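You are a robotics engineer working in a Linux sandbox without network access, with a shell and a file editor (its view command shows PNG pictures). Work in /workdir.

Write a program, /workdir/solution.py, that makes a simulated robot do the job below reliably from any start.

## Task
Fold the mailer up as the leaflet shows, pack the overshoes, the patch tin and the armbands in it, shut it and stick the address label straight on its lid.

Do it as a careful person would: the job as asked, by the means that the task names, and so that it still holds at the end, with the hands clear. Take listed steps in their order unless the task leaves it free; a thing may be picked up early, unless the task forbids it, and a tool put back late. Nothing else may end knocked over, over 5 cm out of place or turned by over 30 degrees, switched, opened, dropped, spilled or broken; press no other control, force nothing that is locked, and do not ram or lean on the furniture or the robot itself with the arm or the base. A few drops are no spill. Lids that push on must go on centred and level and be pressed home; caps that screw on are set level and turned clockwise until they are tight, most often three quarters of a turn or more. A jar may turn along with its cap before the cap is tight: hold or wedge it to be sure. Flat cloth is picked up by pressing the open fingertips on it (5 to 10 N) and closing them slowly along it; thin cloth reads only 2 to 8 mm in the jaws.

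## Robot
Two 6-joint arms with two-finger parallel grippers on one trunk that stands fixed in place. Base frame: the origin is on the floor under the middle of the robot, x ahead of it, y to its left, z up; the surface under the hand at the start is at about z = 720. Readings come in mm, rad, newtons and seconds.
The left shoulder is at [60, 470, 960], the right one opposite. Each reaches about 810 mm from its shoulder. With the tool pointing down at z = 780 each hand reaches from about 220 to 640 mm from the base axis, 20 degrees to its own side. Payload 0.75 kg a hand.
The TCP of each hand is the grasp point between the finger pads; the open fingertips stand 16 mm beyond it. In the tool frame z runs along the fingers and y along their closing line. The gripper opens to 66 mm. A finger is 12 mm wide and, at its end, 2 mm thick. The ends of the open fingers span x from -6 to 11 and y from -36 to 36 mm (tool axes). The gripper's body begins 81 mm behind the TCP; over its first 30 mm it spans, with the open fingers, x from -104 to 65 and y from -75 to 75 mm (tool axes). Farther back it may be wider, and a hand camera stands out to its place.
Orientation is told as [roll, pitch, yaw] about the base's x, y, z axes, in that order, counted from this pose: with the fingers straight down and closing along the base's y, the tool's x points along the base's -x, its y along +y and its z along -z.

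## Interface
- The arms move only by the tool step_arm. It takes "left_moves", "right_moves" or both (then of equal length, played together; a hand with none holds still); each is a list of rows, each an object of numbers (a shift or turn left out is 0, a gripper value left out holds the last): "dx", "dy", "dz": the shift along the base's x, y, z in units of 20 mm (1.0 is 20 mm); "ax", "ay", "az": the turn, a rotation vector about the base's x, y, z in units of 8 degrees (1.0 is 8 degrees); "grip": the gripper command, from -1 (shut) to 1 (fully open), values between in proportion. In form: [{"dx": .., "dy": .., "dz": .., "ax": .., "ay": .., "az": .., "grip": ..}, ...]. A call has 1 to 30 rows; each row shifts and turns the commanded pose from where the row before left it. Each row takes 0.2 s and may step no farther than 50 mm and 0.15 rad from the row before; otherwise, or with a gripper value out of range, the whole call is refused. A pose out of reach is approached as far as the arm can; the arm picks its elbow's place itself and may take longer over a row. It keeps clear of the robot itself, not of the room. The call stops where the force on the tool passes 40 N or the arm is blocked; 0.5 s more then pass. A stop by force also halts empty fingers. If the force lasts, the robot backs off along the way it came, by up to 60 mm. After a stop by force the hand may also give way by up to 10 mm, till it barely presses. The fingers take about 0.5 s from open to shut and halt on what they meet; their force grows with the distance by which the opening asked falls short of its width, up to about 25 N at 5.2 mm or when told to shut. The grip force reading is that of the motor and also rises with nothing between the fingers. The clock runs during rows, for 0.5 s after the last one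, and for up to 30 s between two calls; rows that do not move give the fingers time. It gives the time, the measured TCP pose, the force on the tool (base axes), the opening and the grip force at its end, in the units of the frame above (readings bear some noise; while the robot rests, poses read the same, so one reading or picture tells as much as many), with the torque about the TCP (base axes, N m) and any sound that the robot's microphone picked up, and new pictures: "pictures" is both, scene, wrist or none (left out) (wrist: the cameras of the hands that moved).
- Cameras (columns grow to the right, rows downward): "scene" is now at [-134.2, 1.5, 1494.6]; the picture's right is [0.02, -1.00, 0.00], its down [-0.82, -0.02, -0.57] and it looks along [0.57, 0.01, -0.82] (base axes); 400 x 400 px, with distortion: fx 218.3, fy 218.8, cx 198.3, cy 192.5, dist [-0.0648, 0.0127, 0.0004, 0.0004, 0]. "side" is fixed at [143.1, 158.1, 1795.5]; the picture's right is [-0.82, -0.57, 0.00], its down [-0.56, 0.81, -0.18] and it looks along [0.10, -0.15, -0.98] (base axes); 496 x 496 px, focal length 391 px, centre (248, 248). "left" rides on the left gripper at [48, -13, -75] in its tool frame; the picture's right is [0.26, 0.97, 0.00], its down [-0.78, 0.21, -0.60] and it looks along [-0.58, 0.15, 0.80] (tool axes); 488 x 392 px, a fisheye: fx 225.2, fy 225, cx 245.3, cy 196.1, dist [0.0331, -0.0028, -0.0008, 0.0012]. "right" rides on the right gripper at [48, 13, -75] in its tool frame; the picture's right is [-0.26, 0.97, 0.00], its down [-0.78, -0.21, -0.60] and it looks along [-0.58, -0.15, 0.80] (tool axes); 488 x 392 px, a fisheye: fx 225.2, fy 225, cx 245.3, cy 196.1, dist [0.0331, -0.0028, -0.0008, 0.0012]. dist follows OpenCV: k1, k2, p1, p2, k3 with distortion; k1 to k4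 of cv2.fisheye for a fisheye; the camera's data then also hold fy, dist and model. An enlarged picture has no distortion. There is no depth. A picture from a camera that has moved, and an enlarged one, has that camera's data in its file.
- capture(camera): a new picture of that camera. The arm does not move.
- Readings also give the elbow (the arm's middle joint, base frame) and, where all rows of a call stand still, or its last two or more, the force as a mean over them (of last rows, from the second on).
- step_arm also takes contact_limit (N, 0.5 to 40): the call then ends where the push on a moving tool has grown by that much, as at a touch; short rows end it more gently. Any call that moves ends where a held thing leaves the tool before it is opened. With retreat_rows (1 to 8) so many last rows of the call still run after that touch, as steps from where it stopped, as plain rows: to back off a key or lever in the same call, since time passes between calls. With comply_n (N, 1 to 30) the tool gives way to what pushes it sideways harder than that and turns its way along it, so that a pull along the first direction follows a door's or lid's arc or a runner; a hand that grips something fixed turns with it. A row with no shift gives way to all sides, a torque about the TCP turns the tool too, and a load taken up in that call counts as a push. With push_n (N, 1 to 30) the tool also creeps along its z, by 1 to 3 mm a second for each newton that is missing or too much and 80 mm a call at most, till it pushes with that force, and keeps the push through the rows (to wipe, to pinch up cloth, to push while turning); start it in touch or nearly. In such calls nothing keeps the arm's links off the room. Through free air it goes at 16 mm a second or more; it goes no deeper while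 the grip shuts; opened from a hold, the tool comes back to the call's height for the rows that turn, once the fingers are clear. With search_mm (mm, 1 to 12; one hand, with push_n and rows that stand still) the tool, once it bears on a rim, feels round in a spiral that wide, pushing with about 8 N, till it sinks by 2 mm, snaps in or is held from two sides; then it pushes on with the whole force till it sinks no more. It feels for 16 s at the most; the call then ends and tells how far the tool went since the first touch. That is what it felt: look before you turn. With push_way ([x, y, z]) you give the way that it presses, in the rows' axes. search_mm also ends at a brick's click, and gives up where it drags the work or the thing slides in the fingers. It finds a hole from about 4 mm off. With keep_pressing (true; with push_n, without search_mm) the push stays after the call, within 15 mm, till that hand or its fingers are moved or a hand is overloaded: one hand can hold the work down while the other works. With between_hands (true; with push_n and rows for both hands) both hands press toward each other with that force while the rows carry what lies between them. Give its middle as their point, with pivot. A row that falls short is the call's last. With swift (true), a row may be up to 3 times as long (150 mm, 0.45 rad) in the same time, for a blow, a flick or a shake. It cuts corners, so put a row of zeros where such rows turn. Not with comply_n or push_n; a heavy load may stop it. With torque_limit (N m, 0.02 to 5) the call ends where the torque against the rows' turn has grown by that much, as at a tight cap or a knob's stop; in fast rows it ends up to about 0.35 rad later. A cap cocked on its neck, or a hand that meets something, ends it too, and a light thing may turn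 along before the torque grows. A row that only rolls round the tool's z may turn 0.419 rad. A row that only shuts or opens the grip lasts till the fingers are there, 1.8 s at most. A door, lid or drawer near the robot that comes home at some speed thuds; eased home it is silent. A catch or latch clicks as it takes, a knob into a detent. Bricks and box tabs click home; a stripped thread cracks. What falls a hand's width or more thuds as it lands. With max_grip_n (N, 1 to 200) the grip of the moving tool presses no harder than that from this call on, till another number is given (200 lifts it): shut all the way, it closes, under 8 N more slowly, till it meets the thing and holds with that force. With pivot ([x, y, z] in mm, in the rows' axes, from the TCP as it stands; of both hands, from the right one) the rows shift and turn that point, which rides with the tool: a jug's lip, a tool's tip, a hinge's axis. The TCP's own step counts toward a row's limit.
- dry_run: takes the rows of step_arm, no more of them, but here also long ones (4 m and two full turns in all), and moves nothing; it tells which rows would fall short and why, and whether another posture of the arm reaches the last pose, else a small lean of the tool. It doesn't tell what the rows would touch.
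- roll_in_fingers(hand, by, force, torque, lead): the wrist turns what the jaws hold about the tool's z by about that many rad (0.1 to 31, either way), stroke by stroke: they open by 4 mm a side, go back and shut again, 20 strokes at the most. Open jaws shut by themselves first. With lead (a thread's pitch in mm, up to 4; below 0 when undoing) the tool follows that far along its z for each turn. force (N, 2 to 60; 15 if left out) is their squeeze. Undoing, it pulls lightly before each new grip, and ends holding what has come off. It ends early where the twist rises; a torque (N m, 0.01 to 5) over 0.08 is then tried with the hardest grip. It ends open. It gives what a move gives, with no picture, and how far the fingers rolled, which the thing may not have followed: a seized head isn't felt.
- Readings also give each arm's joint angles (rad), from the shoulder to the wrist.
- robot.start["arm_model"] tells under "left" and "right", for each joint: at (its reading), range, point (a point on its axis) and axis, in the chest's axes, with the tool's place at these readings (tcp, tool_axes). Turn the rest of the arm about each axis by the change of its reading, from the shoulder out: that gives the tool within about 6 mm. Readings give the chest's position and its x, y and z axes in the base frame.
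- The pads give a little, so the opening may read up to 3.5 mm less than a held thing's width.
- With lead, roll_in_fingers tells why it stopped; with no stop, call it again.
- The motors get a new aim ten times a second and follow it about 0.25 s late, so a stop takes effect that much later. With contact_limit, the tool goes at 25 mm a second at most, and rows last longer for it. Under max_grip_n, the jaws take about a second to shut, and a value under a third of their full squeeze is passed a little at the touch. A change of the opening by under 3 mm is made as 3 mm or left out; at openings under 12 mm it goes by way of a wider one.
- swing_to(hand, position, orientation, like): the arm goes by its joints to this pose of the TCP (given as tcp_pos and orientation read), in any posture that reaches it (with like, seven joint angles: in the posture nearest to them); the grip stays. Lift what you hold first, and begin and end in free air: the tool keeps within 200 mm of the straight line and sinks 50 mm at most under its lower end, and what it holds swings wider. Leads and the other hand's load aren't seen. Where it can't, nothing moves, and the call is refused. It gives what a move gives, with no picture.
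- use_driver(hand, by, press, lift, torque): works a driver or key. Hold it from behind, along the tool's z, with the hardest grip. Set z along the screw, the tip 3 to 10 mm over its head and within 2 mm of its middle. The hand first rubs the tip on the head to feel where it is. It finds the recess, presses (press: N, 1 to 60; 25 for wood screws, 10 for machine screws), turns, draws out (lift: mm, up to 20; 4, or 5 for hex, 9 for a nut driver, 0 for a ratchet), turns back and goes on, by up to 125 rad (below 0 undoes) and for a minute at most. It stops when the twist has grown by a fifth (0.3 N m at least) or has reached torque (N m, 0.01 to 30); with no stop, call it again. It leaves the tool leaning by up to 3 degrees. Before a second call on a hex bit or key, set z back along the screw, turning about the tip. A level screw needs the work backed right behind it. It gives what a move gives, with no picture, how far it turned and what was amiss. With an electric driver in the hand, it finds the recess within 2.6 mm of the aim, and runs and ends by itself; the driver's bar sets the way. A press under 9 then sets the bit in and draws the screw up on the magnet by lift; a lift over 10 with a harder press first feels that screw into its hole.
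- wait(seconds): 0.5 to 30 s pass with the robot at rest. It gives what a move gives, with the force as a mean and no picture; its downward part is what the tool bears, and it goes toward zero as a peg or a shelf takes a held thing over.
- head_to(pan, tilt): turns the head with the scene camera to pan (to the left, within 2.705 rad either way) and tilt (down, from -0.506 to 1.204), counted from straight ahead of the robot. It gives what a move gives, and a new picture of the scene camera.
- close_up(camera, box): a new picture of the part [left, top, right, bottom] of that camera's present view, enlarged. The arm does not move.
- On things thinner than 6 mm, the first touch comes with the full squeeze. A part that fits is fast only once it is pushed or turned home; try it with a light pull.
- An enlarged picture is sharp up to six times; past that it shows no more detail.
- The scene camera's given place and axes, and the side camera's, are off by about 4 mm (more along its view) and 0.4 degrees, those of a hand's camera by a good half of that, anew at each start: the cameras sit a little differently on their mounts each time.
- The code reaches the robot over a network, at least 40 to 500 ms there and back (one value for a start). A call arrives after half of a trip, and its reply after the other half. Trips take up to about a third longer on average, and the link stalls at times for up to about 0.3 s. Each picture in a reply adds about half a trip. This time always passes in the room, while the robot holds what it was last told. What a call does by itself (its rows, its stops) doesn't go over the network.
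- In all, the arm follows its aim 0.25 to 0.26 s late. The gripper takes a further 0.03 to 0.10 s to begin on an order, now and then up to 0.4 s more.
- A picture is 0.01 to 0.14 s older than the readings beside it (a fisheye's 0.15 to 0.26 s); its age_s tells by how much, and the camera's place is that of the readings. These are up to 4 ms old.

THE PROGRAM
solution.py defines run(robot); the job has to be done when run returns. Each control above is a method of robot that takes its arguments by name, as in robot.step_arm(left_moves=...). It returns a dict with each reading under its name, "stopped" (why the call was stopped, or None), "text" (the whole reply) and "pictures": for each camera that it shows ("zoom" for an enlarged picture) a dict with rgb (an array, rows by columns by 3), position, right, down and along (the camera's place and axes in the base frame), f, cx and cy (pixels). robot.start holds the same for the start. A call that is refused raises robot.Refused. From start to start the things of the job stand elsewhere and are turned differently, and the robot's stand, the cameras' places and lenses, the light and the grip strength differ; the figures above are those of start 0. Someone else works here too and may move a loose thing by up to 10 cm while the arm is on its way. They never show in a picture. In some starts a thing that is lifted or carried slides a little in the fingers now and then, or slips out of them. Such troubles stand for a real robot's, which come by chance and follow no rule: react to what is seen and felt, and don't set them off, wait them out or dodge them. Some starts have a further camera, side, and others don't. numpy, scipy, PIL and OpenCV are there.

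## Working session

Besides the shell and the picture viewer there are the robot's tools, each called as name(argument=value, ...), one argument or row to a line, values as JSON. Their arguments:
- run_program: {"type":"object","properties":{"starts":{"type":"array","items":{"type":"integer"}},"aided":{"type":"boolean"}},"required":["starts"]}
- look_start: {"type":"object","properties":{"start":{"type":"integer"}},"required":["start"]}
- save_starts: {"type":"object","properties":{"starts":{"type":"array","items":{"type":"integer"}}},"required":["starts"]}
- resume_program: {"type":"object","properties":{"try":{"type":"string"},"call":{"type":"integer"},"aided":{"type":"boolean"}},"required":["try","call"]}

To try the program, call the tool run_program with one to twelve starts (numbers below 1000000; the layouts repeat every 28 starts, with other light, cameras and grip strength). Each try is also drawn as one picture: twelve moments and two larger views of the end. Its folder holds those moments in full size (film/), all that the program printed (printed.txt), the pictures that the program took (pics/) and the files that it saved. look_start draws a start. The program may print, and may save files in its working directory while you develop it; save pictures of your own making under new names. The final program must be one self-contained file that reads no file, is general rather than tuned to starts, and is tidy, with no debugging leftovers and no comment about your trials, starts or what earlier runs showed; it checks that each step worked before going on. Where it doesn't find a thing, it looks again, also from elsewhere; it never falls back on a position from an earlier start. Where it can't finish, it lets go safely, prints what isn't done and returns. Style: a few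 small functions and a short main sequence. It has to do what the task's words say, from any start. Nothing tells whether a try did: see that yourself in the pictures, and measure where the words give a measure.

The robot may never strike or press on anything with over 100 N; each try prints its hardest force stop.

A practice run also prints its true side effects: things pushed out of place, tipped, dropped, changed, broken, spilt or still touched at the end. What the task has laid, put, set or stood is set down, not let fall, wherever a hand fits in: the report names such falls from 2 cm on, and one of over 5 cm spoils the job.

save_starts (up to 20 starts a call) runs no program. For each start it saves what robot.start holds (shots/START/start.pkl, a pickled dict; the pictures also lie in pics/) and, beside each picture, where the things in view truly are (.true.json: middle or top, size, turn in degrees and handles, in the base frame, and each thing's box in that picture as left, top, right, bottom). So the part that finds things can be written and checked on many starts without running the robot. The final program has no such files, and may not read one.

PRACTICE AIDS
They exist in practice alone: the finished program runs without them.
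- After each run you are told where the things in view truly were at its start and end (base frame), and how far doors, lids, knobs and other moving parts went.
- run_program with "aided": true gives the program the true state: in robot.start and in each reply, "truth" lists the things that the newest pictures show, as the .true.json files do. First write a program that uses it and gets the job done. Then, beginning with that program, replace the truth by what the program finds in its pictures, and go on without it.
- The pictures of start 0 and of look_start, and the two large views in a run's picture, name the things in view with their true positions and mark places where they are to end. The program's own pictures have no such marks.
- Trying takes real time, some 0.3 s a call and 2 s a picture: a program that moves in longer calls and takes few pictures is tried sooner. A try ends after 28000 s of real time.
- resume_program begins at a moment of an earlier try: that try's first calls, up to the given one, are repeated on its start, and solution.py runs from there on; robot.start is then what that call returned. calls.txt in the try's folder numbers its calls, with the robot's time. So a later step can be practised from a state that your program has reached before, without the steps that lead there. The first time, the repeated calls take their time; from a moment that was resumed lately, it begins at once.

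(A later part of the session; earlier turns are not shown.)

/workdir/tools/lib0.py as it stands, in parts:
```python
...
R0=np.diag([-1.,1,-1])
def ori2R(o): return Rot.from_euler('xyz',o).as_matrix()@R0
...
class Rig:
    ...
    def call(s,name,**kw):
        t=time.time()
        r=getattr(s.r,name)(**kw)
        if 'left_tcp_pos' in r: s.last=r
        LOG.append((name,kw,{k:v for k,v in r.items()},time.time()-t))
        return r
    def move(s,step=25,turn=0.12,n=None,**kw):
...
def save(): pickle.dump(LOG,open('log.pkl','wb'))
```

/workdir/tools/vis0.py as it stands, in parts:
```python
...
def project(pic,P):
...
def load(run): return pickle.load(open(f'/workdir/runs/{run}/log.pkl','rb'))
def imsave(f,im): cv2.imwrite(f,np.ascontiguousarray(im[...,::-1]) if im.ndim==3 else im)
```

```bash
cd /workdir; cat >> tools/vis0.py <<'E'
from scipy.spatial.transform import Rotation as Rot
from scipy.optimize import least_squares
from scipy.ndimage import map_coordinates
HALF=[(0,-106),(5.2,-107.1),(9.1,-111.1),(11.2,-116.7),(90,-116.7),(92,-114.5),(114.7,-113),(139.3,-98.6),(139.3,-61.1),(135.5,-57),(156.7,-55.4),(156.8,-51.2),(223.4,-48),(223.5,-39),(226.4,-36.5),(226.4,-20),(223.5,-17),(223.5,17),(226.4,20),(226.4,36.5),(223.5,39),(223.4,48),(156.8,51.2),(156.7,55.4),(135.5,57),(139.3,61.1),(139.3,98.8),(114.8,113),(91.7,114.7),(90.5,120.6),(99.4,124.3),(108,130),(118.2,139.8),(127.6,151.5),(135.6,164),(135.5,195.5),(82.8,214.7),(82.6,221.6),(77.2,222),(77.1,256.7),(75.6,263.9),(71.7,270.1),(64,276),(55.8,277.8)]
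OUT=np.array(HALF+[(-u,v) for u,v in HALF[:0:-1]])
SLOTS=[np.array([(84.1,17.1),(84.1,39.5),(88.8,39.5),(88.8,17.1)])*[a,b] for a in(1,-1) for b in (1,-1)]
def samples(poly,step=3,inward=1):
    P=[];N=[]
    area=np.sum(poly[:,0]*np.roll(poly[:,1],-1)-np.roll(poly[:,0],-1)*poly[:,1])
    for a,b in zip(poly,np.roll(poly,-1,0)):
        L=np.linalg.norm(b-a); n=int(L/step)
        if L<6: continue
        t=(b-a)/L
        for s in (np.arange(n)+.5)/n: P.append(a+s*(b-a)); N.append(np.array([t[1],-t[0]])*np.sign(area)*inward)
    return np.array(P),np.array(N)
def flat_edges():
    A=[samples(OUT)]+[samples(s,inward=-1) for s in SLOTS]
    return np.vstack([a[0] for a in A]),np.vstack([a[1] for a in A])
def to_world(P,c,yaw,z=722):
    a=np.radians(yaw); return np.c_[c[0]+P[:,0]*np.cos(a)-P[:,1]*np.sin(a),c[1]+P[:,0]*np.sin(a)+P[:,1]*np.cos(a),0*P[:,0]+z]
def moved(pic,x):
    R=Rot.from_rotvec(np.radians(x[3:6])).as_matrix(); q=dict(pic)
    q['position']=pic['position']+x[:3]
    for k in('right','down','along'): q[k]=R@pic[k]
    return q
def tealness(rgb):
    f=cv2.GaussianBlur(rgb.astype(np.float32),(0,0),0.7)
    return (f[...,1]-f[...,0])/(f[...,1]+f[...,0]+12)
def fit_cam(pic,W,Wn,x=np.zeros(6),ranges=(30,20,12,6,4,3,3),prior=(15,4)):
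    t=tealness(pic['rgb']); h,w=t.shape
    for rg in ranges:
        c=moved(pic,x); q=project(c,W); n=project(c,Wn)-q; n/=np.linalg.norm(n,axis=1)[:,None]
        s=np.arange(-rg,rg+.01,0.5); S=q[:,None]+s[None,:,None]*n[:,None]
        f=lambda o: map_coordinates(t,[S[...,1]+o*n[:,None,1],S[...,0]+o*n[:,None,0]],order=1,cval=0)
        a,b=f(-1.5),f(1.5)
        sc=(a-b)*(f(-2.5)>0.1)*(f(2.5)<-0.12)*(1-0.4*np.abs(s)/rg)
        k=sc.argmax(1); ok=sc.max(1)>0.15
        wt=np.maximum(sc-0.6*sc.max(1)[:,None],0)*(np.abs(s-s[k][:,None])<2)
        tgt=q+((wt*s).sum(1)/(wt.sum(1)+1e-9))[:,None]*n
        res=lambda x: np.r_[((project(moved(pic,x),W[ok])-tgt[ok])*n[ok]).sum(1),x[:3]/prior[0],x[3:]/prior[1]]
        o=least_squares(res,x,loss='cauchy',f_scale=max(0.5,rg/6)); x=o.x
    return x,ok.sum(),np.median(np.abs(o.fun[:-6]))
def overlay(pic,W,scale=1,col=(255,0,255)):
    im=cv2.resize(pic['rgb'],None,fx=scale,fy=scale)
    for q in project(pic,W): cv2.circle(im,(int((q[0]+.5)*scale),int((q[1]+.5)*scale)),1,col,-1)
    return im
def grid(ims,cols):
    h=max(i.shape[0] for i in ims); w=max(i.shape[1] for i in ims)
    M=np.zeros((h*((len(ims)+cols-1)//cols),w*cols,3),np.uint8)
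    for k,i in enumerate(ims): M[k//cols*h:k//cols*h+i.shape[0],k%cols*w:k%cols*w+i.shape[1]]=i
    return M
E
cat > /tmp/t.py <<'E'
import sys; sys.path.insert(0,'tools')
from vis0 import *
from lib0 import ori2R
L=load('005_start5')
P,N=flat_edges(); W=to_world(P,(306,122),-89.3); Wn=to_world(P+N,(306,122),-89.3)
ims=[]
for i,(n,kw,r,t) in enumerate(L):
    if n=='wait': last=r
    if n=='capture':
        h=kw['camera']; pic=r['pictures'][h]
        x,k,e=fit_cam(pic,W,Wn)
        R=Rot.from_rotvec(np.radians(x[3:])).as_matrix()
        Rt=ori2R(last[h+'_orientation'])
        tip=np.array(last[h+'_tcp_pos'])+Rt@[0,0,16]
        tip2=pic['position']+x[:3]+R@(tip-pic['position'])
        print(i,h,'cam',x[:3],'rot',x[3:],'rot(tool)',Rt.T@x[3:],'tip',tip2-tip,k,round(e,2),np.array(last[h+'_joint angles']))
        ims.append(overlay(moved(pic,x),W))
imsave('/tmp/a.png',grid(ims[:4]+ims[5:9]+ims[10:14],4))
E
python3 /tmp/t.py
```

```text
14 right cam [ 7.4 -5.4  7.6] rot [-0.2  3.4 -2. ] rot(tool) [0.2 3.4 2.1] tip [ 1.5 -7.4  5. ] 279 0.08 [1.  0.7 0.  1.1 0.  1.4 1. ]
17 right cam [ 7.4 -5.5  7.1] rot [-0.3  3.3 -2.5] rot(tool) [0.3 3.2 2.6] tip [ 1.6 -7.9  4.6] 232 0.09 [1.  0.8 0.  1.2 0.  1.2 1. ]
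20 right cam [ 6.8 -6.7  4.2] rot [ 1.   3.9 -2. ] rot(tool) [-2.4 -1.1  3.7] tip [ 6.1 -6.   5.1] 348 0.09 [ 0.9  0.7  0.   1.4  0.5  0.7 -1. ]
23 right cam [ 8.2 -7.6  4.2] rot [ 1.3  4.1 -1.4] rot(tool) [-2.  -1.4  3.8] tip [ 8.4 -7.2  5.7] 257 0.08 [ 1.   0.9  0.   1.1  0.8  0.6 -1.1]
26 right cam [ 9.  -9.1  3. ] rot [-0.   3.6 -2.9] rot(tool) [-0.4  1.7  4.3] tip [ 10.6 -12.   -0.7] 222 0.16 [ 1.1  0.9  0.   1.3 -0.1  0.3  0.1]
29 right cam [ 4.9 -2.4  2.5] rot [-0.8  3.2 -3.1] rot(tool) [ 2.3 -0.5  3.8] tip [ 1.9 -7.2 -1.5] 250 0.18 [1.  0.6 0.  1.7 0.1 0.  1.5]
32 right cam [11.6 -7.1  4.2] rot [ 3.   0.4 -3.7] rot(tool) [2.5 1.  4. ] tip [16.8 -3.7  8.8] 316 0.31 [ 1.   0.6  0.   1.7 -2.8 -0.1  1.2]
35 right cam [14.5 -5.9  3.2] rot [ 2.   0.4 -4.5] rot(tool) [ 2.1 -1.7  4.2] tip [20.5 -9.6  5.5] 312 0.18 [ 1.   0.6  0.   1.7 -2.1 -0.1  2.1]
38 right cam [11.3 -0.3  2.3] rot [ 3.4  1.2 -2.5] rot(tool) [-1.2 -3.5  2.4] tip [12.   4.4  5.4] 383 0.08 [ 1.   0.7  0.   1.1 -3.1 -1.3  2.5]
41 right cam [11.5  0.1  3.6] rot [ 3.3  1.  -2.6] rot(tool) [-2.5 -2.4  2.5] tip [11.8  3.7  5.4] 337 0.14 [ 1.   0.7  0.   1.2 -3.1 -1.2  3.1]
45 left cam [1.6 6.1 5.8] rot [ 0.9  2.1 -1.5] rot(tool) [-0.9  2.1  1.5] tip [-1.5  6.2  4.3] 272 0.11 [0.6 0.1 0.  2.  0.  1.1 0.6]
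48 left cam [1.7 5.3 5.6] rot [ 1.   2.1 -1.4] rot(tool) [-1.   2.1  1.4] tip [-1.3  5.8  4.2] 209 0.14 [0.6 0.3 0.  2.1 0.  0.8 0.6]
51 left cam [7.7 3.8 2. ] rot [-1.   1.1 -2.2] rot(tool) [ 2.  -1.   1.4] tip [3.3 2.5 3.3] 347 0.1 [ 0.5  0.3  0.   2.2  0.9  0.6 -1.8]
54 left cam [9.2 3.4 2.3] rot [-1.5  0.1 -2.3] rot(tool) [ 1.7 -1.5  1.5] tip [5.3 2.1 5. ] 244 0.15 [ 0.6  0.5  0.   2.1  1.4  0.6 -2.2]
57 left cam [9.5 3.2 2.1] rot [-1.8 -1.2 -1.7] rot(tool) [ 1.1 -2.2  1.3] tip [7.8 0.5 5.8] 241 0.09 [ 0.8  0.4  0.   2.2  2.4  0.3 -2.6]
60 left cam [9.9 1.2 1.3] rot [-2.  -1.5 -1.6] rot(tool) [-0.4 -2.6  1.4] tip [ 8.2 -0.8  5.6] 208 0.23 [ 0.7  0.4  0.   2.3  2.3  0.3 -3.1]
63 left cam [ 3.9 -1.5  7.4] rot [-1.7 -1.2 -1.6] rot(tool) [0.1 2.3 1.3] tip [ 5.4 -5.1  8.5] 356 0.06 [ 0.7  0.3  0.   2.3  2.4  0.3 -0. ]
66 left cam [4.9 2.  2.9] rot [-1.6 -1.2 -1.5] rot(tool) [ 2.1 -0.2  1.3] tip [ 5.  -1.6  5.7] 205 0.12 [ 0.7  0.3  0.   2.3  2.4  0.4 -1.6]
69 left cam [3.7 7.7 6.4] rot [ 1.1  1.9 -1.6] rot(tool) [-0.1  2.3  1.6] tip [0.2 8.2 4.6] 322 0.1 [0.7 0.3 0.  1.8 0.  1.  0.2]
72 left cam [ 5.  -1.6  2.2] rot [ 1.3  2.2 -1.6] rot(tool) [-0.7 -2.5  1.6] tip [2.4 1.6 4.6] 267 0.07 [ 0.7  0.3  0.   1.8 -0.   1.   3.1]
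```

View /tmp/a.png

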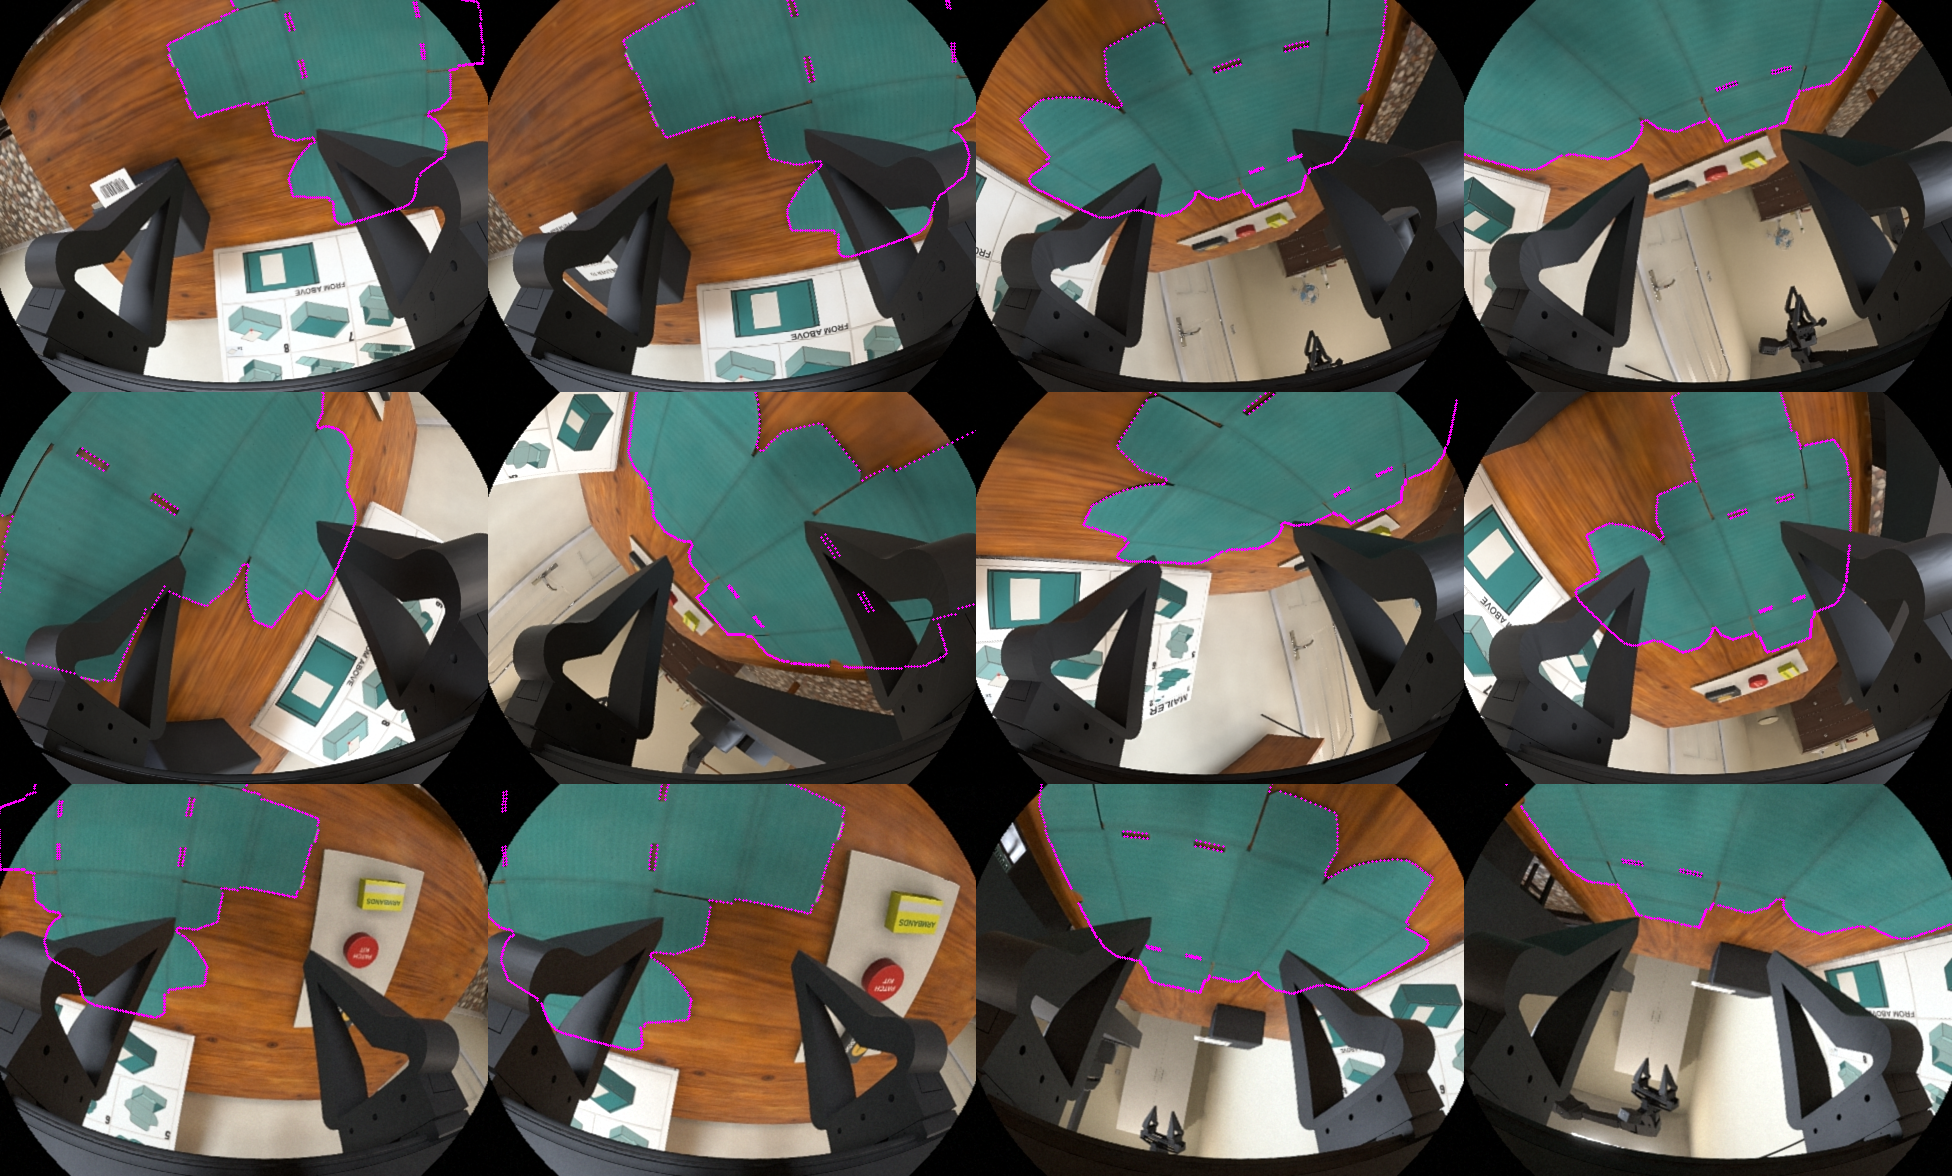

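```bash
cd /workdir; cat >> tools/lib0.py <<'E'
def rx(a): c,s=np.cos(a),np.sin(a); return np.array([[1,0,0],[0,c,-s],[0,s,c]])
def ry(a): c,s=np.cos(a),np.sin(a); return np.array([[c,0,s],[0,1,0],[-s,0,c]])
def rz(a): c,s=np.cos(a),np.sin(a); return np.array([[c,-s,0],[s,c,0],[0,0,1]])
SG={'right':1,'left':-1}
TOOL=np.array([[0,0,1],[0,1,0],[-1,0,0.]])
def joints(r,h): return np.delete(np.array(r[h+'_joint angles']),2)
def fk(h,q,full=False):
    s=SG[h]; S=np.array([60,-470*s,960.])
    A=rz(s*q[0]); B=A@ry(q[1]); E=S+B@[60,0,300]; C=B@ry(q[2]-np.pi/2); W=E+C@[300,0,0]
    D=C@rx(s*q[3]); F=D@ry(q[4]); G=F@rx(s*q[5]); R=G@TOOL; p=W+199.7*G[:,0]
    if full: return p,R,np.array([S,S,E,W,W,W]),np.array([s*A[:,2],A[:,1],A[:,1],s*C[:,0],D[:,1],s*G[:,0]])
    return p,R
def gravity(h,q):
    p,R,O,A=fk(h,q,True); S,E,W=O[0],O[2],O[3]
    com=[(2,0.79,S+0.68*(E-S)),(3,0.32,E+0.35*(W-E)),(4,0.41,E+0.85*(W-E)),(5,0.12,W+45*R[:,2]),(6,0.55,W+100*R[:,2]-8*R[:,0])]
    return np.array([sum(np.cross(c-O[j],[0,0,-9.81*m])@A[j] for k,m,c in com if k>j)/1000 for j in range(6)])
E
cat > /tmp/t.py <<'E'
import sys; sys.path.insert(0,'tools')
from vis0 import *
from lib0 import *
L=load('005_start5')
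P,N=flat_edges(); W=to_world(P,(306,122),-89.3); Wn=to_world(P+N,(306,122),-89.3)
D={'left':[],'right':[]}
for i,(n,kw,r,t) in enumerate(L):
    if n=='wait': last=r
    if n=='capture':
        h=kw['camera']; pic=r['pictures'][h]
        x,k,e=fit_cam(pic,W,Wn)
        R=Rot.from_rotvec(np.radians(x[3:])).as_matrix()
        Rt=ori2R(last[h+'_orientation']); p=np.array(last[h+'_tcp_pos'])
        q=joints(last,h); pf,Rf=fk(h,q)
        print(h,pf-p,np.degrees(Rot.from_matrix(Rf@Rt.T).as_rotvec())*10,gravity(h,q)*10,Rt.T@(pic['position']-p))
        D[h].append((q,pic['position']+x[:3]+R@(p-pic['position']),R@Rt))
for h in D:
  for mode in (0,1,2):
    def res(x):
        out=[]
        for q,p,R in D[h]:
            g=gravity(h,q)
            pf,Rf=fk(h,q+np.radians(x[:6]+(mode>0)*x[12:18]*g+(mode>1)*x[18:24]*np.tanh(g/0.05)))
            pf=pf+Rf@x[6:9]; Rf=Rf@Rot.from_rotvec(np.radians(x[9:12])).as_matrix()
            out.append(np.r_[pf-p,np.degrees(Rot.from_matrix(Rf@R.T).as_rotvec())*3])
        return np.r_[np.ravel(out),x[:6]/10,x[6:9]/4,x[9:12]/0.5,x[12:]/4]
    o=least_squares(res,np.zeros(24)); np.set_printoptions(precision=2)
    print(h,mode,o.x.reshape(4,6),'rms',np.sqrt((o.fun[:-24].reshape(-1,6)**2).mean(0)))
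  print(o.fun[:-24].reshape(-1,6))
E
python3 /tmp/t.py
```

```text
right [ 0.2  0.3 -0.1] [-0.6 -0.1  0.8] [ 0.  77.3 33.1  0.3  0.3  0. ] [ 47.9  12.  -75. ]
right [ 0.   0.6 -0.1] [ 0.1 -0.3  1.6] [ 0.  78.8 31.4  0.3  0.3  0. ] [ 48.1  12.2 -75.2]
right [ 1.1  0.  -0.4] [ 0.   0.2 -0.9] [ 0.  76.2 30.9 -1.9  1.5  0. ] [ 48.4  12.6 -75.8]
right [-0.1  0.6 -0.5] [-0.  -0.8  0.5] [ 0.  85.3 33.5 -2.4  1.7  0. ] [ 48.2  13.  -75.2]
right [-0.3  0.8  0.1] [ 0.4 -0.5  0.4] [ 0.  83.5 32.5  0.1  4.3  0. ] [ 48.2  12.6 -75.6]
right [ 0.6 -0.2 -0.4] [-0.  -0.7  0.7] [ 0.  70.  27.3  0.3  4.1  0.3] [ 47.7  11.4 -75.5]
right [0.4 0.6 0.2] [ 0.7 -1.6 -0.1] [ 0.  70.2 27.8 -0.4 -3.5 -0.3] [ 47.6  13.3 -75.4]
right [ 0.   0.4 -0.7] [-0.7  0.4 -0.8] [ 0.  70.2 27.8 -0.2 -2.2  0. ] [ 48.2  12.7 -75.6]
right [ 0.8 -0.2 -0.6] [-0.6 -0.2 -0.4] [ 0.  78.3 32.7 -0.7 -0.5  0. ] [ 48.3  12.6 -75.2]
right [ 0.1 -0.3 -0.6] [-1.   0.7 -0.8] [ 0.  78.  32.4 -0.5 -0.6  0. ] [ 48.5  12.6 -75.1]
left [ 0.6 -0.6 -0.1] [-0.5  0.6  0. ] [ 0.  47.2 29.1  0.2  0.3 -0. ] [ 47.7 -12.4 -74.9]
left [0.7 0.1 0.3] [-0.2  0.1  0.2] [ 0.  51.1 24.4  0.2  0.4  0. ] [ 47.9 -12.4 -74.9]
left [ 0.1 -0.3 -0.2] [ 0.8  0.  -1.6] [ 0.  49.5 21.9 -1.8 -0.9  0. ] [ 47.6 -12.6 -74.9]
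left [ 0.2 -0.6  0.4] [ 0.4 -0.8 -1.8] [ 0.  57.3 22.  -2.2 -2.6  0. ] [ 47.6 -12.8 -75.3]
left [ 0.8 -0.   0.3] [-0.2 -1.1  0.5] [ 0.  53.4 20.6 -0.6 -3.9  0. ] [ 48.1 -12.8 -74.9]
left [ 0.1 -0.4 -0.6] [ 0.3  0.3 -1.4] [ 0.  50.1 19.6 -0.8 -3.8 -0.1] [ 48.1 -12.9 -74.9]
left [-0.5 -0.3 -0.7] [ 0.   0.  -1.7] [ 0.  49.2 19.  -0.4 -3.3  0.1] [ 47.5 -12.1 -75.2]
left [-0.5 -0.3 -0.1] [-0.3 -0.  -1.4] [ 0.  49.7 19.6 -0.5 -3.7  0.3] [ 48.1 -12.5 -75.3]
left [ 0.1 -0.  -0.2] [-0.3  0.3  0.1] [ 0.  55.9 28.6 -0.   0.4  0. ] [ 48.1 -12.5 -74.8]
left [ 0.3 -0.  -0.2] [ 0.9 -0.5  0.5] [ 0.  55.7 27.7  0.1 -0.6  0. ] [ 47.5 -12.3 -74.9]
left 0 [[-0.82  1.29 -1.37  0.39  2.47 -2.33]
 [ 2.29  1.71 -6.9   0.03 -0.01  0.01]
 [ 0.    0.    0.    0.    0.    0.  ]
 [ 0.    0.    0.    0.    0.    0.  ]] rms [0.5  0.7  0.63 0.42 1.08 0.68]
left 1 [[-0.81  2.08 -1.61  0.33  2.41 -2.36]
 [ 2.42  1.6  -7.3   0.06  0.02  0.01]
 [-0.   -0.14  0.09 -1.52 -0.23  0.93]
 [ 0.    0.    0.    0.    0.    0.  ]] rms [0.47 0.66 0.43 0.5  1.05 0.61]
left 2 [[-0.8   1.86 -1.44  0.32  2.39 -2.39]
 [ 2.53  1.63 -7.38  0.05  0.05  0.01]
 [ 0.   -0.15  0.12 -0.78 -0.    0.02]
 [ 0.    0.3  -0.23 -0.17 -0.09  0.31]] rms [0.5  0.65 0.4  0.56 0.97 0.64]
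[[ 0.33 -0.68  0.43  0.45  0.49  0.13]
 [ 0.2   0.61  0.3  -0.11  0.12 -0.08]
 [-0.38  1.01 -0.01  0.15 -0.06  0.11]
 [ 0.09  0.47 -0.24 -0.69 -0.91  0.81]
 [ 0.15 -1.06  0.15  0.2  -1.65  1.37]
 [ 0.11 -0.04  0.22  1.16 -0.16  0.09]
 [-0.96 -0.35 -0.86 -0.31 -1.79  0.83]
 [-1.   -0.27 -0.32 -0.79 -1.15  0.61]
 [-0.06 -0.78 -0.35  0.14  0.24  0.39]
 [-0.49  0.47 -0.44  0.56 -0.95  0.57]]
right 0 [[-1.32  0.41 -0.71  2.55  2.01  0.57]
 [ 0.88 -1.82 -5.24 -0.22 -0.07  0.  ]
 [ 0.    0.    0.    0.    0.    0.  ]
 [ 0.    0.    0.    0.    0.    0.  ]] rms [1.96 1.69 0.8  1.13 1.21 0.62]
right 1 [[-1.33  1.38 -1.53  2.41  2.01  0.54]
 [ 1.55 -1.87 -5.73 -0.2   0.04  0.  ]
 [-0.   -0.11  0.2  -3.37  0.45  0.33]
 [ 0.    0.    0.    0.    0.    0.  ]] rms [1.85 1.54 0.81 1.02 1.12 0.58]
right 2 [[-1.34  1.01 -0.99  2.46  2.01  0.5 ]
 [ 1.67 -1.98 -5.92 -0.14  0.02  0.  ]
 [-0.   -0.07  0.03 -2.2  -0.27  0.04]
 [-0.    0.16 -0.16 -0.2   0.32  0.24]] rms [1.86 1.51 0.9  0.91 1.11 0.53]
[[-1.85  0.15  0.71  0.35 -1.63 -0.14]
 [-1.76  1.02  0.87  0.46 -1.6   0.24]
 [ 0.45  0.04  0.09 -0.55 -0.08 -0.89]
 [-0.72  0.51 -0.18 -0.49 -0.43  0.02]
 [-1.05 -0.62 -0.94 -1.31 -2.1  -0.04]
 [ 4.43 -4.14 -1.77  1.55 -1.49 -0.29]
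 [ 1.85  1.6   1.23 -1.16 -0.08 -0.62]
 [-1.27  0.92 -0.96 -1.18  0.05 -0.07]
 [ 0.12  0.64  0.48 -0.62 -0.41 -0.86]
 [-1.23  0.26  0.38 -0.34  0.   -0.86]]
```

```bash
cd /workdir; cat >> tools/lib0.py <<'E'
def jac(h,q):
    p,R,O,A=fk(h,q,True)
    return np.vstack([np.cross(A,p-O).T,A.T])
LIM=np.array([[-3.054,3.054],[-1.815,1.2217],[0.035,3.106],[-3.054,3.054],[-1.8326,2.199],[-3.054,3.054]])
def ik(h,p,R,near):
    s=SG[h]; G=R@TOOL.T; w=np.asarray(p)-199.7*G[:,0]-[60,-470*s,960]
    a=np.arctan2(w[1],w[0]); r=np.hypot(w[0],w[1]); d=np.hypot(r,w[2]); L=np.hypot(60,300)
    if d>L+300-0.5: return None
    q2=np.pi/2-np.arctan2(w[2],r)-np.arccos((L*L+d*d-300**2)/(2*L*d))-np.arctan2(60,300)
    q3=np.pi-np.arccos((L*L+300**2-d*d)/(2*L*300))+np.arctan2(60,300)
    M=(rz(a)@ry(q2+q3-np.pi/2)).T@G
    best=None
    for g in(1,-1):
        q=np.array([s*a,q2,q3,s*np.arctan2(g*M[1,0],-g*M[2,0]),g*np.arccos(np.clip(M[0,0],-1,1)),s*np.arctan2(g*M[0,1],g*M[0,2])])
        if best is None or np.abs(q-near)[3:].sum()<np.abs(best-near)[3:].sum(): best=q
    return best
E
cat > /tmp/t.py <<'E'
import sys; sys.path.insert(0,'tools')
from vis0 import *
from lib0 import *
np.set_printoptions(precision=2)
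for run,s0 in(('005_start5',5),('004_start0',0)):
  L=load(run); st=pickle.load(open(f'shots/{s0}/start.pkl','rb'))
  cmd={h:[np.array(st[h+'_tcp_pos']),ori2R(st[h+'_orientation'])] for h in SG}; bad=set(); act=None
  for i,(n,kw,r,t) in enumerate(L):
    if n=='step_arm':
        for h in SG:
            for m in kw.get(h+'_moves',[]):
                cmd[h][0]=cmd[h][0]+20*np.array([m['dx'],m['dy'],m['dz']]); cmd[h][1]=Rot.from_rotvec(np.radians(8*np.array([m['ax'],m['ay'],m['az']]))).as_matrix()@cmd[h][1]; act=h
            if h+' hand out' in r['text']: bad.add(h)
    if n=='wait' and act not in bad:
        h=act; q=joints(r,h); q=ik(h,r[h+'_tcp_pos'],ori2R(r[h+'_orientation']),q); qc=ik(h,*cmd[h],q); J=jac(h,q); J[:3]/=1000
        tau=J.T@np.r_[r[h+'_mean force'],r[h+'_ft_torque']]
        print(h,'dq',np.degrees(qc-q),'tau',tau,'g',gravity(h,q)[1:3],'q5',round(q[4],2))
E
python3 /tmp/t.py
```

```text
right dq [-0.01  1.29 -0.85 -0.21  0.4   0.15] tau [-0.11  1.81  5.24  0.03  3.6  -0.02] g [7.73 3.31] q5 1.39
right dq [ 0.02  1.46 -0.62 -0.19  0.15  0.1 ] tau [-0.04 -2.53 -1.85  0.06 -0.21  0.03] g [7.87 3.14] q5 1.19
right dq [ 0.38 -0.18  0.93 -0.83 -2.9   0.5 ] tau [ 0.71  0.63  2.26 -0.23  1.39 -0.02] g [7.61 3.09] q5 0.7
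right dq [ 0.43  0.13  1.    1.03 -3.11 -1.54] tau [ 1.41 -0.78  2.89 -0.36  2.61 -0.07] g [8.52 3.35] q5 0.61
right dq [ 0.72 -1.76  0.38 -8.84 -0.95  9.13] tau [-0.6   1.84 -3.09  0.   -1.68  0.07] g [8.34 3.25] q5 0.27
right dq [ -0.63  -1.35   0.26  69.51   0.26 -69.89] tau [-0.23  2.74 -2.01  0.07 -0.63  0.07] g [7.   2.73] q5 0.01
right dq [  0.34  -0.96   1.51  51.37   4.49 -51.27] tau [ 0.21  3.53  2.63  0.01 -0.77  0.04] g [7.01 2.77] q5 -0.1
right dq [  0.47  -0.83   0.37  10.12   2.38 -10.13] tau [-0.46  3.2   0.1   0.1  -0.07  0.11] g [7.02 2.78] q5 -0.06
left dq [ 0.19  0.34 -0.53 -0.04 -0.27  0.21] tau [-0.37  0.79  4.38 -0.14  2.8  -0.04] g [4.7  2.91] q5 1.05
left dq [ 0.12  0.42  0.19 -0.09 -0.29  0.18] tau [-0.2  -2.27 -2.15 -0.02 -0.17  0.03] g [5.1  2.44] q5 0.8
left dq [-0.06  0.06 -0.44 -0.01 -0.27 -0.06] tau [ 1.48  0.14  3.65 -0.53  1.62 -0.01] g [4.94 2.19] q5 0.62
left dq [ 0.38 -0.33 -0.11  0.31 -0.37 -0.24] tau [ 0.98 -0.85  2.89 -0.8   1.14 -0.08] g [5.72 2.19] q5 0.63
left dq [ 0.42 -2.01  0.23  1.62 -0.62 -1.1 ] tau [-0.75  3.2  -0.62  0.19 -0.28  0.06] g [5.33 2.06] q5 0.3
right dq [ 0.09  0.48 -0.09 -1.26  0.56  0.5 ] tau [-0.12 -2.68 -1.65  0.24  0.24 -0.07] g [6.15 3.74] q5 0.54
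right dq [ 0.01  0.41 -0.16 -1.74  0.48  1.38] tau [-0.51 -2.28 -1.36  0.26  0.3  -0.02] g [6.15 3.74] q5 0.54
right dq [-0.36  0.39  0.13  3.    2.6  -3.13] tau [ 0.92  0.14  2.71 -0.51  0.44  0.05] g [6.14 3.72] q5 0.51
right dq [-0.32  0.33  0.22  2.97  2.49 -3.  ] tau [ 0.13 -0.48  0.55 -0.23  0.12 -0.09] g [6.15 3.72] q5 0.51
right dq [ 0.47 -0.25  0.61  3.2  -1.12 -3.19] tau [ 1.48 -1.2   2.52 -0.6   1.11  0.04] g [6.19 3.71] q5 0.57
```

```bash
cd /workdir; cat >> tools/lib0.py <<'E'
def tool(az,tilt,spin=0):
    return rz(np.radians(az))@ry(np.radians(-tilt))@R0@rz(np.radians(spin))
E
cat tools/lib0.py - > solution.py <<'E'
def run(robot):
    g=Rig(robot)
    try:
        g.move(left=([330,200,850],tool(-30,10)),right=([330,-200,850],tool(30,10)))
        q={h:ik(h,*g.cmd[h],joints(g.last,h)) for h in SG}
        seq=[1]*8+[-1]*16+[1]*8+[0]*4+[4,4,-4,-4,-4,4]+[0.25]*8+[-0.25]*12
        for d in seq:
            for h in SG: q[h]=q[h]+d*np.radians([0.3,0.5,-0.5,1,1,1])
            g.move(left=fk('left',q['left']),right=fk('right',q['right']))
        g.call('wait',seconds=10)
        g.call('wait',seconds=10)
    finally:
        save()
E
```

```text
(no output)
```

run_program(
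  starts=[5,9],
  aided=true,
)

```text
start 5: the program ran to its end; ended at 76 s after 65 calls; force stops 0; side effects: none; picture: runs/006_start5/film.png
truly, at the start (base frame, mm): mailer middle [306.0, 122.0, 721.0], turned -89.0 degrees; overshoes middle [486.0, 478.0, 737.0], turned 6.0 degrees; mailer inside top [310.0, 122.0, 723.0], turned -89.0 degrees; patch tin middle [389.0, 452.0, 737.0], turned -78.0 degrees; armbands middle [311.0, 446.0, 737.0], turned -73.0 degrees; address label middle [408.0, -204.0, 795.0], turned -87.0 degrees; mailer right outer wall middle [307.0, -3.0, 721.0], turned to -0.0 degrees (shut 90.0, open 0.0); mailer right front ear middle [223.0, 7.0, 721.0], turned to -0.0 degrees (shut 90.0, open 0.0); mailer right wall top middle [308.0, -38.0, 721.0], turned to 0.0 degrees (shut 90.0, open 0.0); mailer front wall middle [220.0, 120.0, 721.0], turned to 0.0 degrees (shut 90.0, open 0.0); mailer right back ear middle [391.0, 9.0, 721.0], turned to 0.0 degrees (shut 90.0, open 0.0); mailer right inner wall middle [308.0, -72.0, 721.0], turned to 0.0 degrees (shut 90.0, open 0.0); mailer back wall middle [391.0, 123.0, 721.0], turned to -0.0 degrees (shut 90.0, open 0.0); mailer right lid wing middle [477.0, 19.0, 721.0], turned to 0.0 degrees (shut 90.0, open 0.0); mailer lid middle [475.0, 124.0, 721.0], turned to -0.0 degrees (shut 90.0, open 0.0); mailer left front ear middle [220.0, 234.0, 721.0], turned to -0.0 degrees (shut 90.0, open 0.0)
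truly, at the end (base frame, mm): mailer middle [306.0, 122.0, 721.0], turned -89.0 degrees; overshoes middle [486.0, 478.0, 737.0], turned 6.0 degrees; mailer inside top [310.0, 122.0, 723.0], turned -89.0 degrees; patch tin middle [389.0, 452.0, 737.0], turned -78.0 degrees; armbands middle [311.0, 446.0, 737.0], turned -73.0 degrees; address label middle [408.0, -204.0, 795.0], turned -87.0 degrees; mailer left outer wall middle [304.0, 247.0, 721.0], turned to -0.0 degrees (shut 90.0, open 0.0); mailer left back ear middle [388.0, 237.0, 721.0], turned to 0.0 degrees (shut 90.0, open 0.0); mailer left wall top middle [303.0, 281.0, 721.0], turned to 0.0 degrees (shut 90.0, open 0.0); label feeder middle [451.0, -202.0, 757.0], turned -87.0 degrees; mailer back wall middle [391.0, 123.0, 721.0], turned to -0.0 degrees (shut 90.0, open 0.0); mailer left inner wall middle [303.0, 316.0, 721.0], turned to 0.0 degrees (shut 90.0, open 0.0); mailer left front ear middle [220.0, 234.0, 721.0], turned to -0.0 degrees (shut 90.0, open 0.0); mailer left lid wing middle [474.0, 229.0, 721.0], turned to 0.0 degrees (shut 90.0, open 0.0); mailer front wall middle [220.0, 120.0, 721.0], turned to 0.0 degrees (shut 90.0, open 0.0); mailer right inner wall middle [308.0, -72.0, 721.0], turned to 0.0 degrees (shut 90.0, open 0.0)
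truly, parts that move: mailer right outer wall turns from 90 (shut) to 0 (open) degrees: -0 at the start, -0 to -0 on the way, -0 at the end; mailer right front ear turns from 90 (shut) to 0 (open) degrees: -0 at the start, -0 to -0 on the way, -0 at the end; mailer right wall top turns from 90 (shut) to 0 (open) degrees: 0 at the start, 0 to 0 on the way, 0 at the end; mailer front wall turns from 90 (shut) to 0 (open) degrees: 0 at the start, 0 to 0 on the way, 0 at the end; mailer right back ear turns from 90 (shut) to 0 (open) degrees: 0 at the start, 0 to 0 on the way, 0 at the end; mailer right inner wall turns from 90 (shut) to 0 (open) degrees: 0 at the start, 0 to 0 on the way, 0 at the end; mailer back wall turns from 90 (shut) to 0 (open) degrees: -0 at the start, -0 to -0 on the way, -0 at the end; mailer right lid wing turns from 90 (shut) to 0 (open) degrees: 0 at the start, 0 to 0 on the way, 0 at the end
 0.4 0.1] F [-4.2, -4.2, 1.3]
left goal [322.6 195.9 846.6] err [-2.2  3.1 -0.4] rot err [-0.2 -0.1 -0.2] F [-9.1, 8.9, 0.9]
right goal [ 322.6 -195.9  846.6] err [-0.6 -2.  11.4] rot err [1.3 0.5 0.1] F [-6.2, -9.2, 0.2]
left goal [323.5 196.4 847. ] err [-2.7  2.6 -0.7] rot err [-0.1  0.2  0. ] F [-8.5, 9.9, 0.9]
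right goal [ 323.5 -196.4  847. ] err [-1.3 -1.3 11.4] rot err [ 1.   0.7 -0. ] F [-7.7, -8.2, 0.4]
left goal [324.5 196.9 847.4] err [-2.6  2.8 -1. ] rot err [0.3 0.2 0. ] F [-2.9, 4.6, 4.1]
right goal [ 324.5 -196.9  847.4] err [-1.7 -0.3 10.9] rot err [ 1.   0.9 -0.1] F [-2.1, -1.6, 2.9]
left goal [325.4 197.4 847.9] err [-3.4  2.2 -1.4] rot err [0.3 0.5 0.3] F [-7.8, 7.1, 1.3]
right goal [ 325.4 -197.4  847.9] err [-2.1  0.5 10.5] rot err [ 1.1  1.1 -0. ] F [-0.5, 0.5, 2.7]
left goal [326.3 198.  848.3] err [-2.9  1.1 -1.7] rot err [0.2 0.4 0.2] F [1.4, -1.4, 3.5]
right goal [ 326.3 -198.   848.3] err [-1.8  0.3 10.2] rot err [ 1.1  1.3 -0.1] F [1.1, 1.8, 3.3]
left goal [327.2 198.5 848.7] err [-2.3  0.  -1.6] rot err [-0.   0.3  0. ] F [2.9, -3.4, 2.4]
right goal [ 327.2 -198.5  848.7] err [-1.4  0.8  9.1] rot err [ 1.1  1.  -0.1] F [4.5, 5.3, 1.9]
left goal [328.2 199.  849.1] err [-2.   0.6 -2. ] rot err [0.3 0.3 0.1] F [3.5, -3.1, 1.6]
right goal [ 328.2 -199.   849.1] err [-2.   0.9  8.6] rot err [ 1.   1.3 -0. ] F [3.5, 5.0, 2.7]
left goal [329.1 199.5 849.6] err [-2.  -0.1 -2.6] rot err [0.3 0.3 0. ] F [5.0, -5.9, 0.9]
right goal [ 329.1 -199.5  849.6] err [-1.5  1.   7.6] rot err [1.  1.1 0. ] F [4.0, 6.3, 1.4]
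left goal [330. 200. 850.] err [-2.3  0.1 -3. ] rot err [0.4 0.6 0.3] F [1.8, -3.0, 1.7]
right goal [ 330. -200.  850.] err [-1.7  0.7  7.5] rot err [0.9 1.4 0. ] F [0.6, 1.5, -1.8]
left goal [330.9 200.5 850.4] err [-2.5 -0.1 -4.1] rot err [0.3 0.6 0.1] F [3.4, -5.3, 0.0]
right goal [ 330.9 -200.5  850.4] err [-1.7  0.3  6.9] rot err [0.5 1.3 0. ] F [5.9, 6.5, 0.6]
left goal [331.8 201.  850.9] err [-2.8  0.3 -4.8] rot err [ 0.4  0.8 -0. ] F [4.6, -6.4, 1.2]
right goal [ 331.8 -201.   850.9] err [-1.8  0.6  6.2] rot err [0.6 1.5 0.2] F [5.1, 6.6, -0.2]
left goal [332.7 201.5 851.3] err [-2.   1.6 -5.9] rot err [ 0.8  0.6 -0.3] F [8.1, -7.9, -0.3]
right goal [ 332.7 -201.5  851.3] err [-1.5  0.1  5.5] rot err [0.4 1.4 0.1] F [5.5, 7.4, 0.5]
left goal [333.6 202.  851.8] err [-3.4  1.2 -6.9] rot err [0.7 0.9 0.2] F [5.1, -6.3, -2.0]
right goal [ 333.6 -202.   851.8] err [-2.2 -0.1  4.3] rot err [0.4 1.6 0.2] F [5.0, 7.9, -2.4]

start 9: the program ran to its end; ended at 81 s after 65 calls; force stops 0; side effects: none; picture: runs/006_start9/film.png
truly, at the start (base frame, mm): mailer middle [333.0, 29.0, 721.0], turned -91.0 degrees; overshoes middle [394.0, 490.0, 737.0], turned 93.0 degrees; mailer inside top [337.0, 29.0, 723.0], turned -91.0 degrees; patch tin middle [415.0, 392.0, 737.0], turned 9.0 degrees; armbands middle [418.0, 314.0, 737.0], turned 14.0 degrees; address label middle [368.0, -263.0, 795.0], turned -118.0 degrees; mailer front wall middle [247.0, 30.0, 721.0], turned to 0.0 degrees (shut 90.0, open 0.0); mailer right front ear middle [247.0, -83.0, 721.0], turned to -0.0 degrees (shut 90.0, open 0.0); small order board middle [408.0, 406.0, 724.0], turned 9.0 degrees; mailer right outer wall middle [331.0, -96.0, 721.0], turned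 to -0.0 degrees (shut 90.0, open 0.0); mailer back wall middle [418.0, 29.0, 721.0], turned to -0.0 degrees (shut 90.0, open 0.0); mailer left front ear middle [250.0, 144.0, 721.0], turned to -0.0 degrees (shut 90.0, open 0.0); mailer left outer wall middle [334.0, 154.0, 721.0], turned to -0.0 degrees (shut 90.0, open 0.0); mailer right wall top middle [331.0, -130.0, 721.0], turned to 0.0 degrees (shut 90.0, open 0.0); mailer right back ear middle [416.0, -85.0, 721.0], turned to 0.0 degrees (shut 90.0, open 0.0); mailer left wall top middle [334.0, 189.0, 721.0], turned to 0.0 degrees (shut 90.0, open 0.0)
truly, at the end (base frame, mm): mailer middle [333.0, 29.0, 721.0], turned -91.0 degrees; overshoes middle [394.0, 490.0, 737.0], turned 93.0 degrees; mailer inside top [337.0, 29.0, 723.0], turned -91.0 degrees; patch tin middle [415.0, 392.0, 737.0], turned 9.0 degrees; armbands middle [418.0, 314.0, 737.0], turned 14.0 degrees; address label middle [368.0, -263.0, 795.0], turned -118.0 degrees; mailer left inner wall middle [335.0, 224.0, 721.0], turned to 0.0 degrees (shut 90.0, open 0.0); mailer left wall top middle [334.0, 189.0, 721.0], turned to 0.0 degrees (shut 90.0, open 0.0); mailer left outer wall middle [334.0, 154.0, 721.0], turned to -0.0 degrees (shut 90.0, open 0.0); mailer right inner wall middle [331.0, -165.0, 721.0], turned to 0.0 degrees (shut 90.0, open 0.0); mailer right wall top middle [331.0, -130.0, 721.0], turned to 0.0 degrees (shut 90.0, open 0.0); label feeder middle [406.0, -283.0, 757.0], turned -118.0 degrees; mailer left back ear middle [418.0, 142.0, 721.0], turned to 0.0 degrees (shut 90.0, open 0.0); mailer left front ear middle [250.0, 144.0, 721.0], turned to -0.0 degrees (shut 90.0, open 0.0); mailer right outer wall middle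 [331.0, -96.0, 721.0], turned to -0.0 degrees (shut 90.0, open 0.0); mailer right back ear middle [416.0, -85.0, 721.0], turned to 0.0 degrees (shut 90.0, open 0.0)
truly, parts that move: mailer front wall turns from 90 (shut) to 0 (open) degrees: 0 at the start, 0 to 0 on the way, 0 at the end; mailer right front ear turns from 90 (shut) to 0 (open) degrees: -0 at the start, -0 to -0 on the way, -0 at the end; mailer right outer wall turns from 90 (shut) to 0 (open) degrees: -0 at the start, -0 to -0 on the way, -0 at the end; mailer back wall turns from 90 (shut) to 0 (open) degrees: -0 at the start, -0 to -0 on the way, -0 at the end; mailer left front ear turns from 90 (shut) to 0 (open) degrees: -0 at the start, -0 to -0 on the way, -0 at the end; mailer left outer wall turns from 90 (shut) to 0 (open) degrees: -0 at the start, -0 to -0 on the way, -0 at the end; mailer right wall top turns from 90 (shut) to 0 (open) degrees: 0 at the start, 0 to 0 on the way, 0 at the end; mailer right back ear turns from 90 (shut) to 0 (open) degrees: 0 at the start, 0 to 0 on the way, 0 at the end
] F [-7.7, -8.3, -0.1]
left goal [322.6 195.9 846.6] err [-1.   2.9  1.8] rot err [ 0.1 -0.6  0. ] F [-7.8, 8.8, -0.9]
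right goal [ 322.6 -195.9  846.6] err [-1.9 -3.1 10.2] rot err [1.1 0.6 0.4] F [-10.0, -10.8, 0.1]
left goal [323.5 196.4 847. ] err [-2.4  1.8  1.4] rot err [ 0.   0.  -0.2] F [-4.0, 2.6, 2.5]
right goal [ 323.5 -196.4  847. ] err [-2.3 -2.3  9.8] rot err [1.1 0.7 0.1] F [-5.2, -6.5, 3.2]
left goal [324.5 196.9 847.4] err [-2.   0.5  1.3] rot err [-0.1 -0.1  0.1] F [-0.1, -0.8, 2.0]
right goal [ 324.5 -196.9  847.4] err [-2.6 -1.   9.5] rot err [1.2 0.9 0.1] F [-2.8, -1.3, 2.7]
left goal [325.4 197.4 847.9] err [-1.6  1.2  0.9] rot err [ 0.2 -0.2  0.1] F [-2.6, 1.1, 0.0]
right goal [ 325.4 -197.4  847.9] err [-2.3 -1.3  9.1] rot err [0.8 1.  0.1] F [-6.0, -7.0, -0.8]
left goal [326.3 198.  848.3] err [-1.1  0.3  0.5] rot err [ 0.1 -0.1  0.1] F [4.7, -5.4, 1.3]
right goal [ 326.3 -198.   848.3] err [-2.9 -0.7  8.8] rot err [0.8 1.1 0.2] F [-4.8, -3.2, 2.4]
left goal [327.2 198.5 848.7] err [-0.8 -0.3  0.3] rot err [ 0.1 -0.2  0. ] F [5.4, -6.4, 1.8]
right goal [ 327.2 -198.5  848.7] err [-1.5  0.1  8.5] rot err [0.9 0.8 0.2] F [-1.0, 0.4, 1.8]
left goal [328.2 199.  849.1] err [-0.9  1.  -0.5] rot err [0.2 0.2 0.2] F [1.8, -3.3, -0.4]
right goal [ 328.2 -199.   849.1] err [-2.1  0.7  8.2] rot err [0.9 1.1 0.2] F [-0.4, -0.3, 2.4]
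left goal [329.1 199.5 849.6] err [-1.   0.6 -1. ] rot err [0.2 0.4 0.1] F [1.9, -3.9, 1.5]
right goal [ 329.1 -199.5  849.6] err [-1.2  1.7  7.8] rot err [1.  0.8 0.4] F [5.6, 6.8, 1.6]
left goal [330. 200. 850.] err [-0.2  1.  -1.3] rot err [ 0.3  0.4 -0. ] F [4.2, -5.2, 0.1]
right goal [ 330. -200.  850.] err [-1.9  1.7  7.2] rot err [0.9 1.1 0. ] F [2.5, 2.9, 0.8]
left goal [330.9 200.5 850.4] err [-0.2  1.2 -2.3] rot err [ 0.2  0.3 -0.1] F [5.3, -5.7, -0.7]
right goal [ 330.9 -200.5  850.4] err [-1.8  0.8  5.5] rot err [0.9 1.1 0.2] F [6.7, 7.8, 0.9]
left goal [331.8 201.  850.9] err [-0.6  1.1 -3.1] rot err [0.4 0.4 0.1] F [5.0, -7.2, -1.8]
right goal [ 331.8 -201.   850.9] err [-1.1  0.1  5. ] rot err [0.6 1.1 0.4] F [7.7, 7.4, 0.6]
left goal [332.7 201.5 851.3] err [-0.5  1.2 -3.6] rot err [0.4 0.5 0. ] F [2.1, -2.5, -3.6]
right goal [ 332.7 -201.5  851.3] err [-1.3 -0.1  4.2] rot err [0.5 1.1 0.3] F [7.5, 8.5, -0.4]
left goal [333.6 202.  851.8] err [-0.5  1.1 -5. ] rot err [0.4 0.5 0. ] F [8.2, -8.2, -1.1]
right goal [ 333.6 -202.   851.8] err [-2.2  0.2  3.6] rot err [ 0.4  1.4 -0. ] F [4.6, 5.6, -1.9]
```

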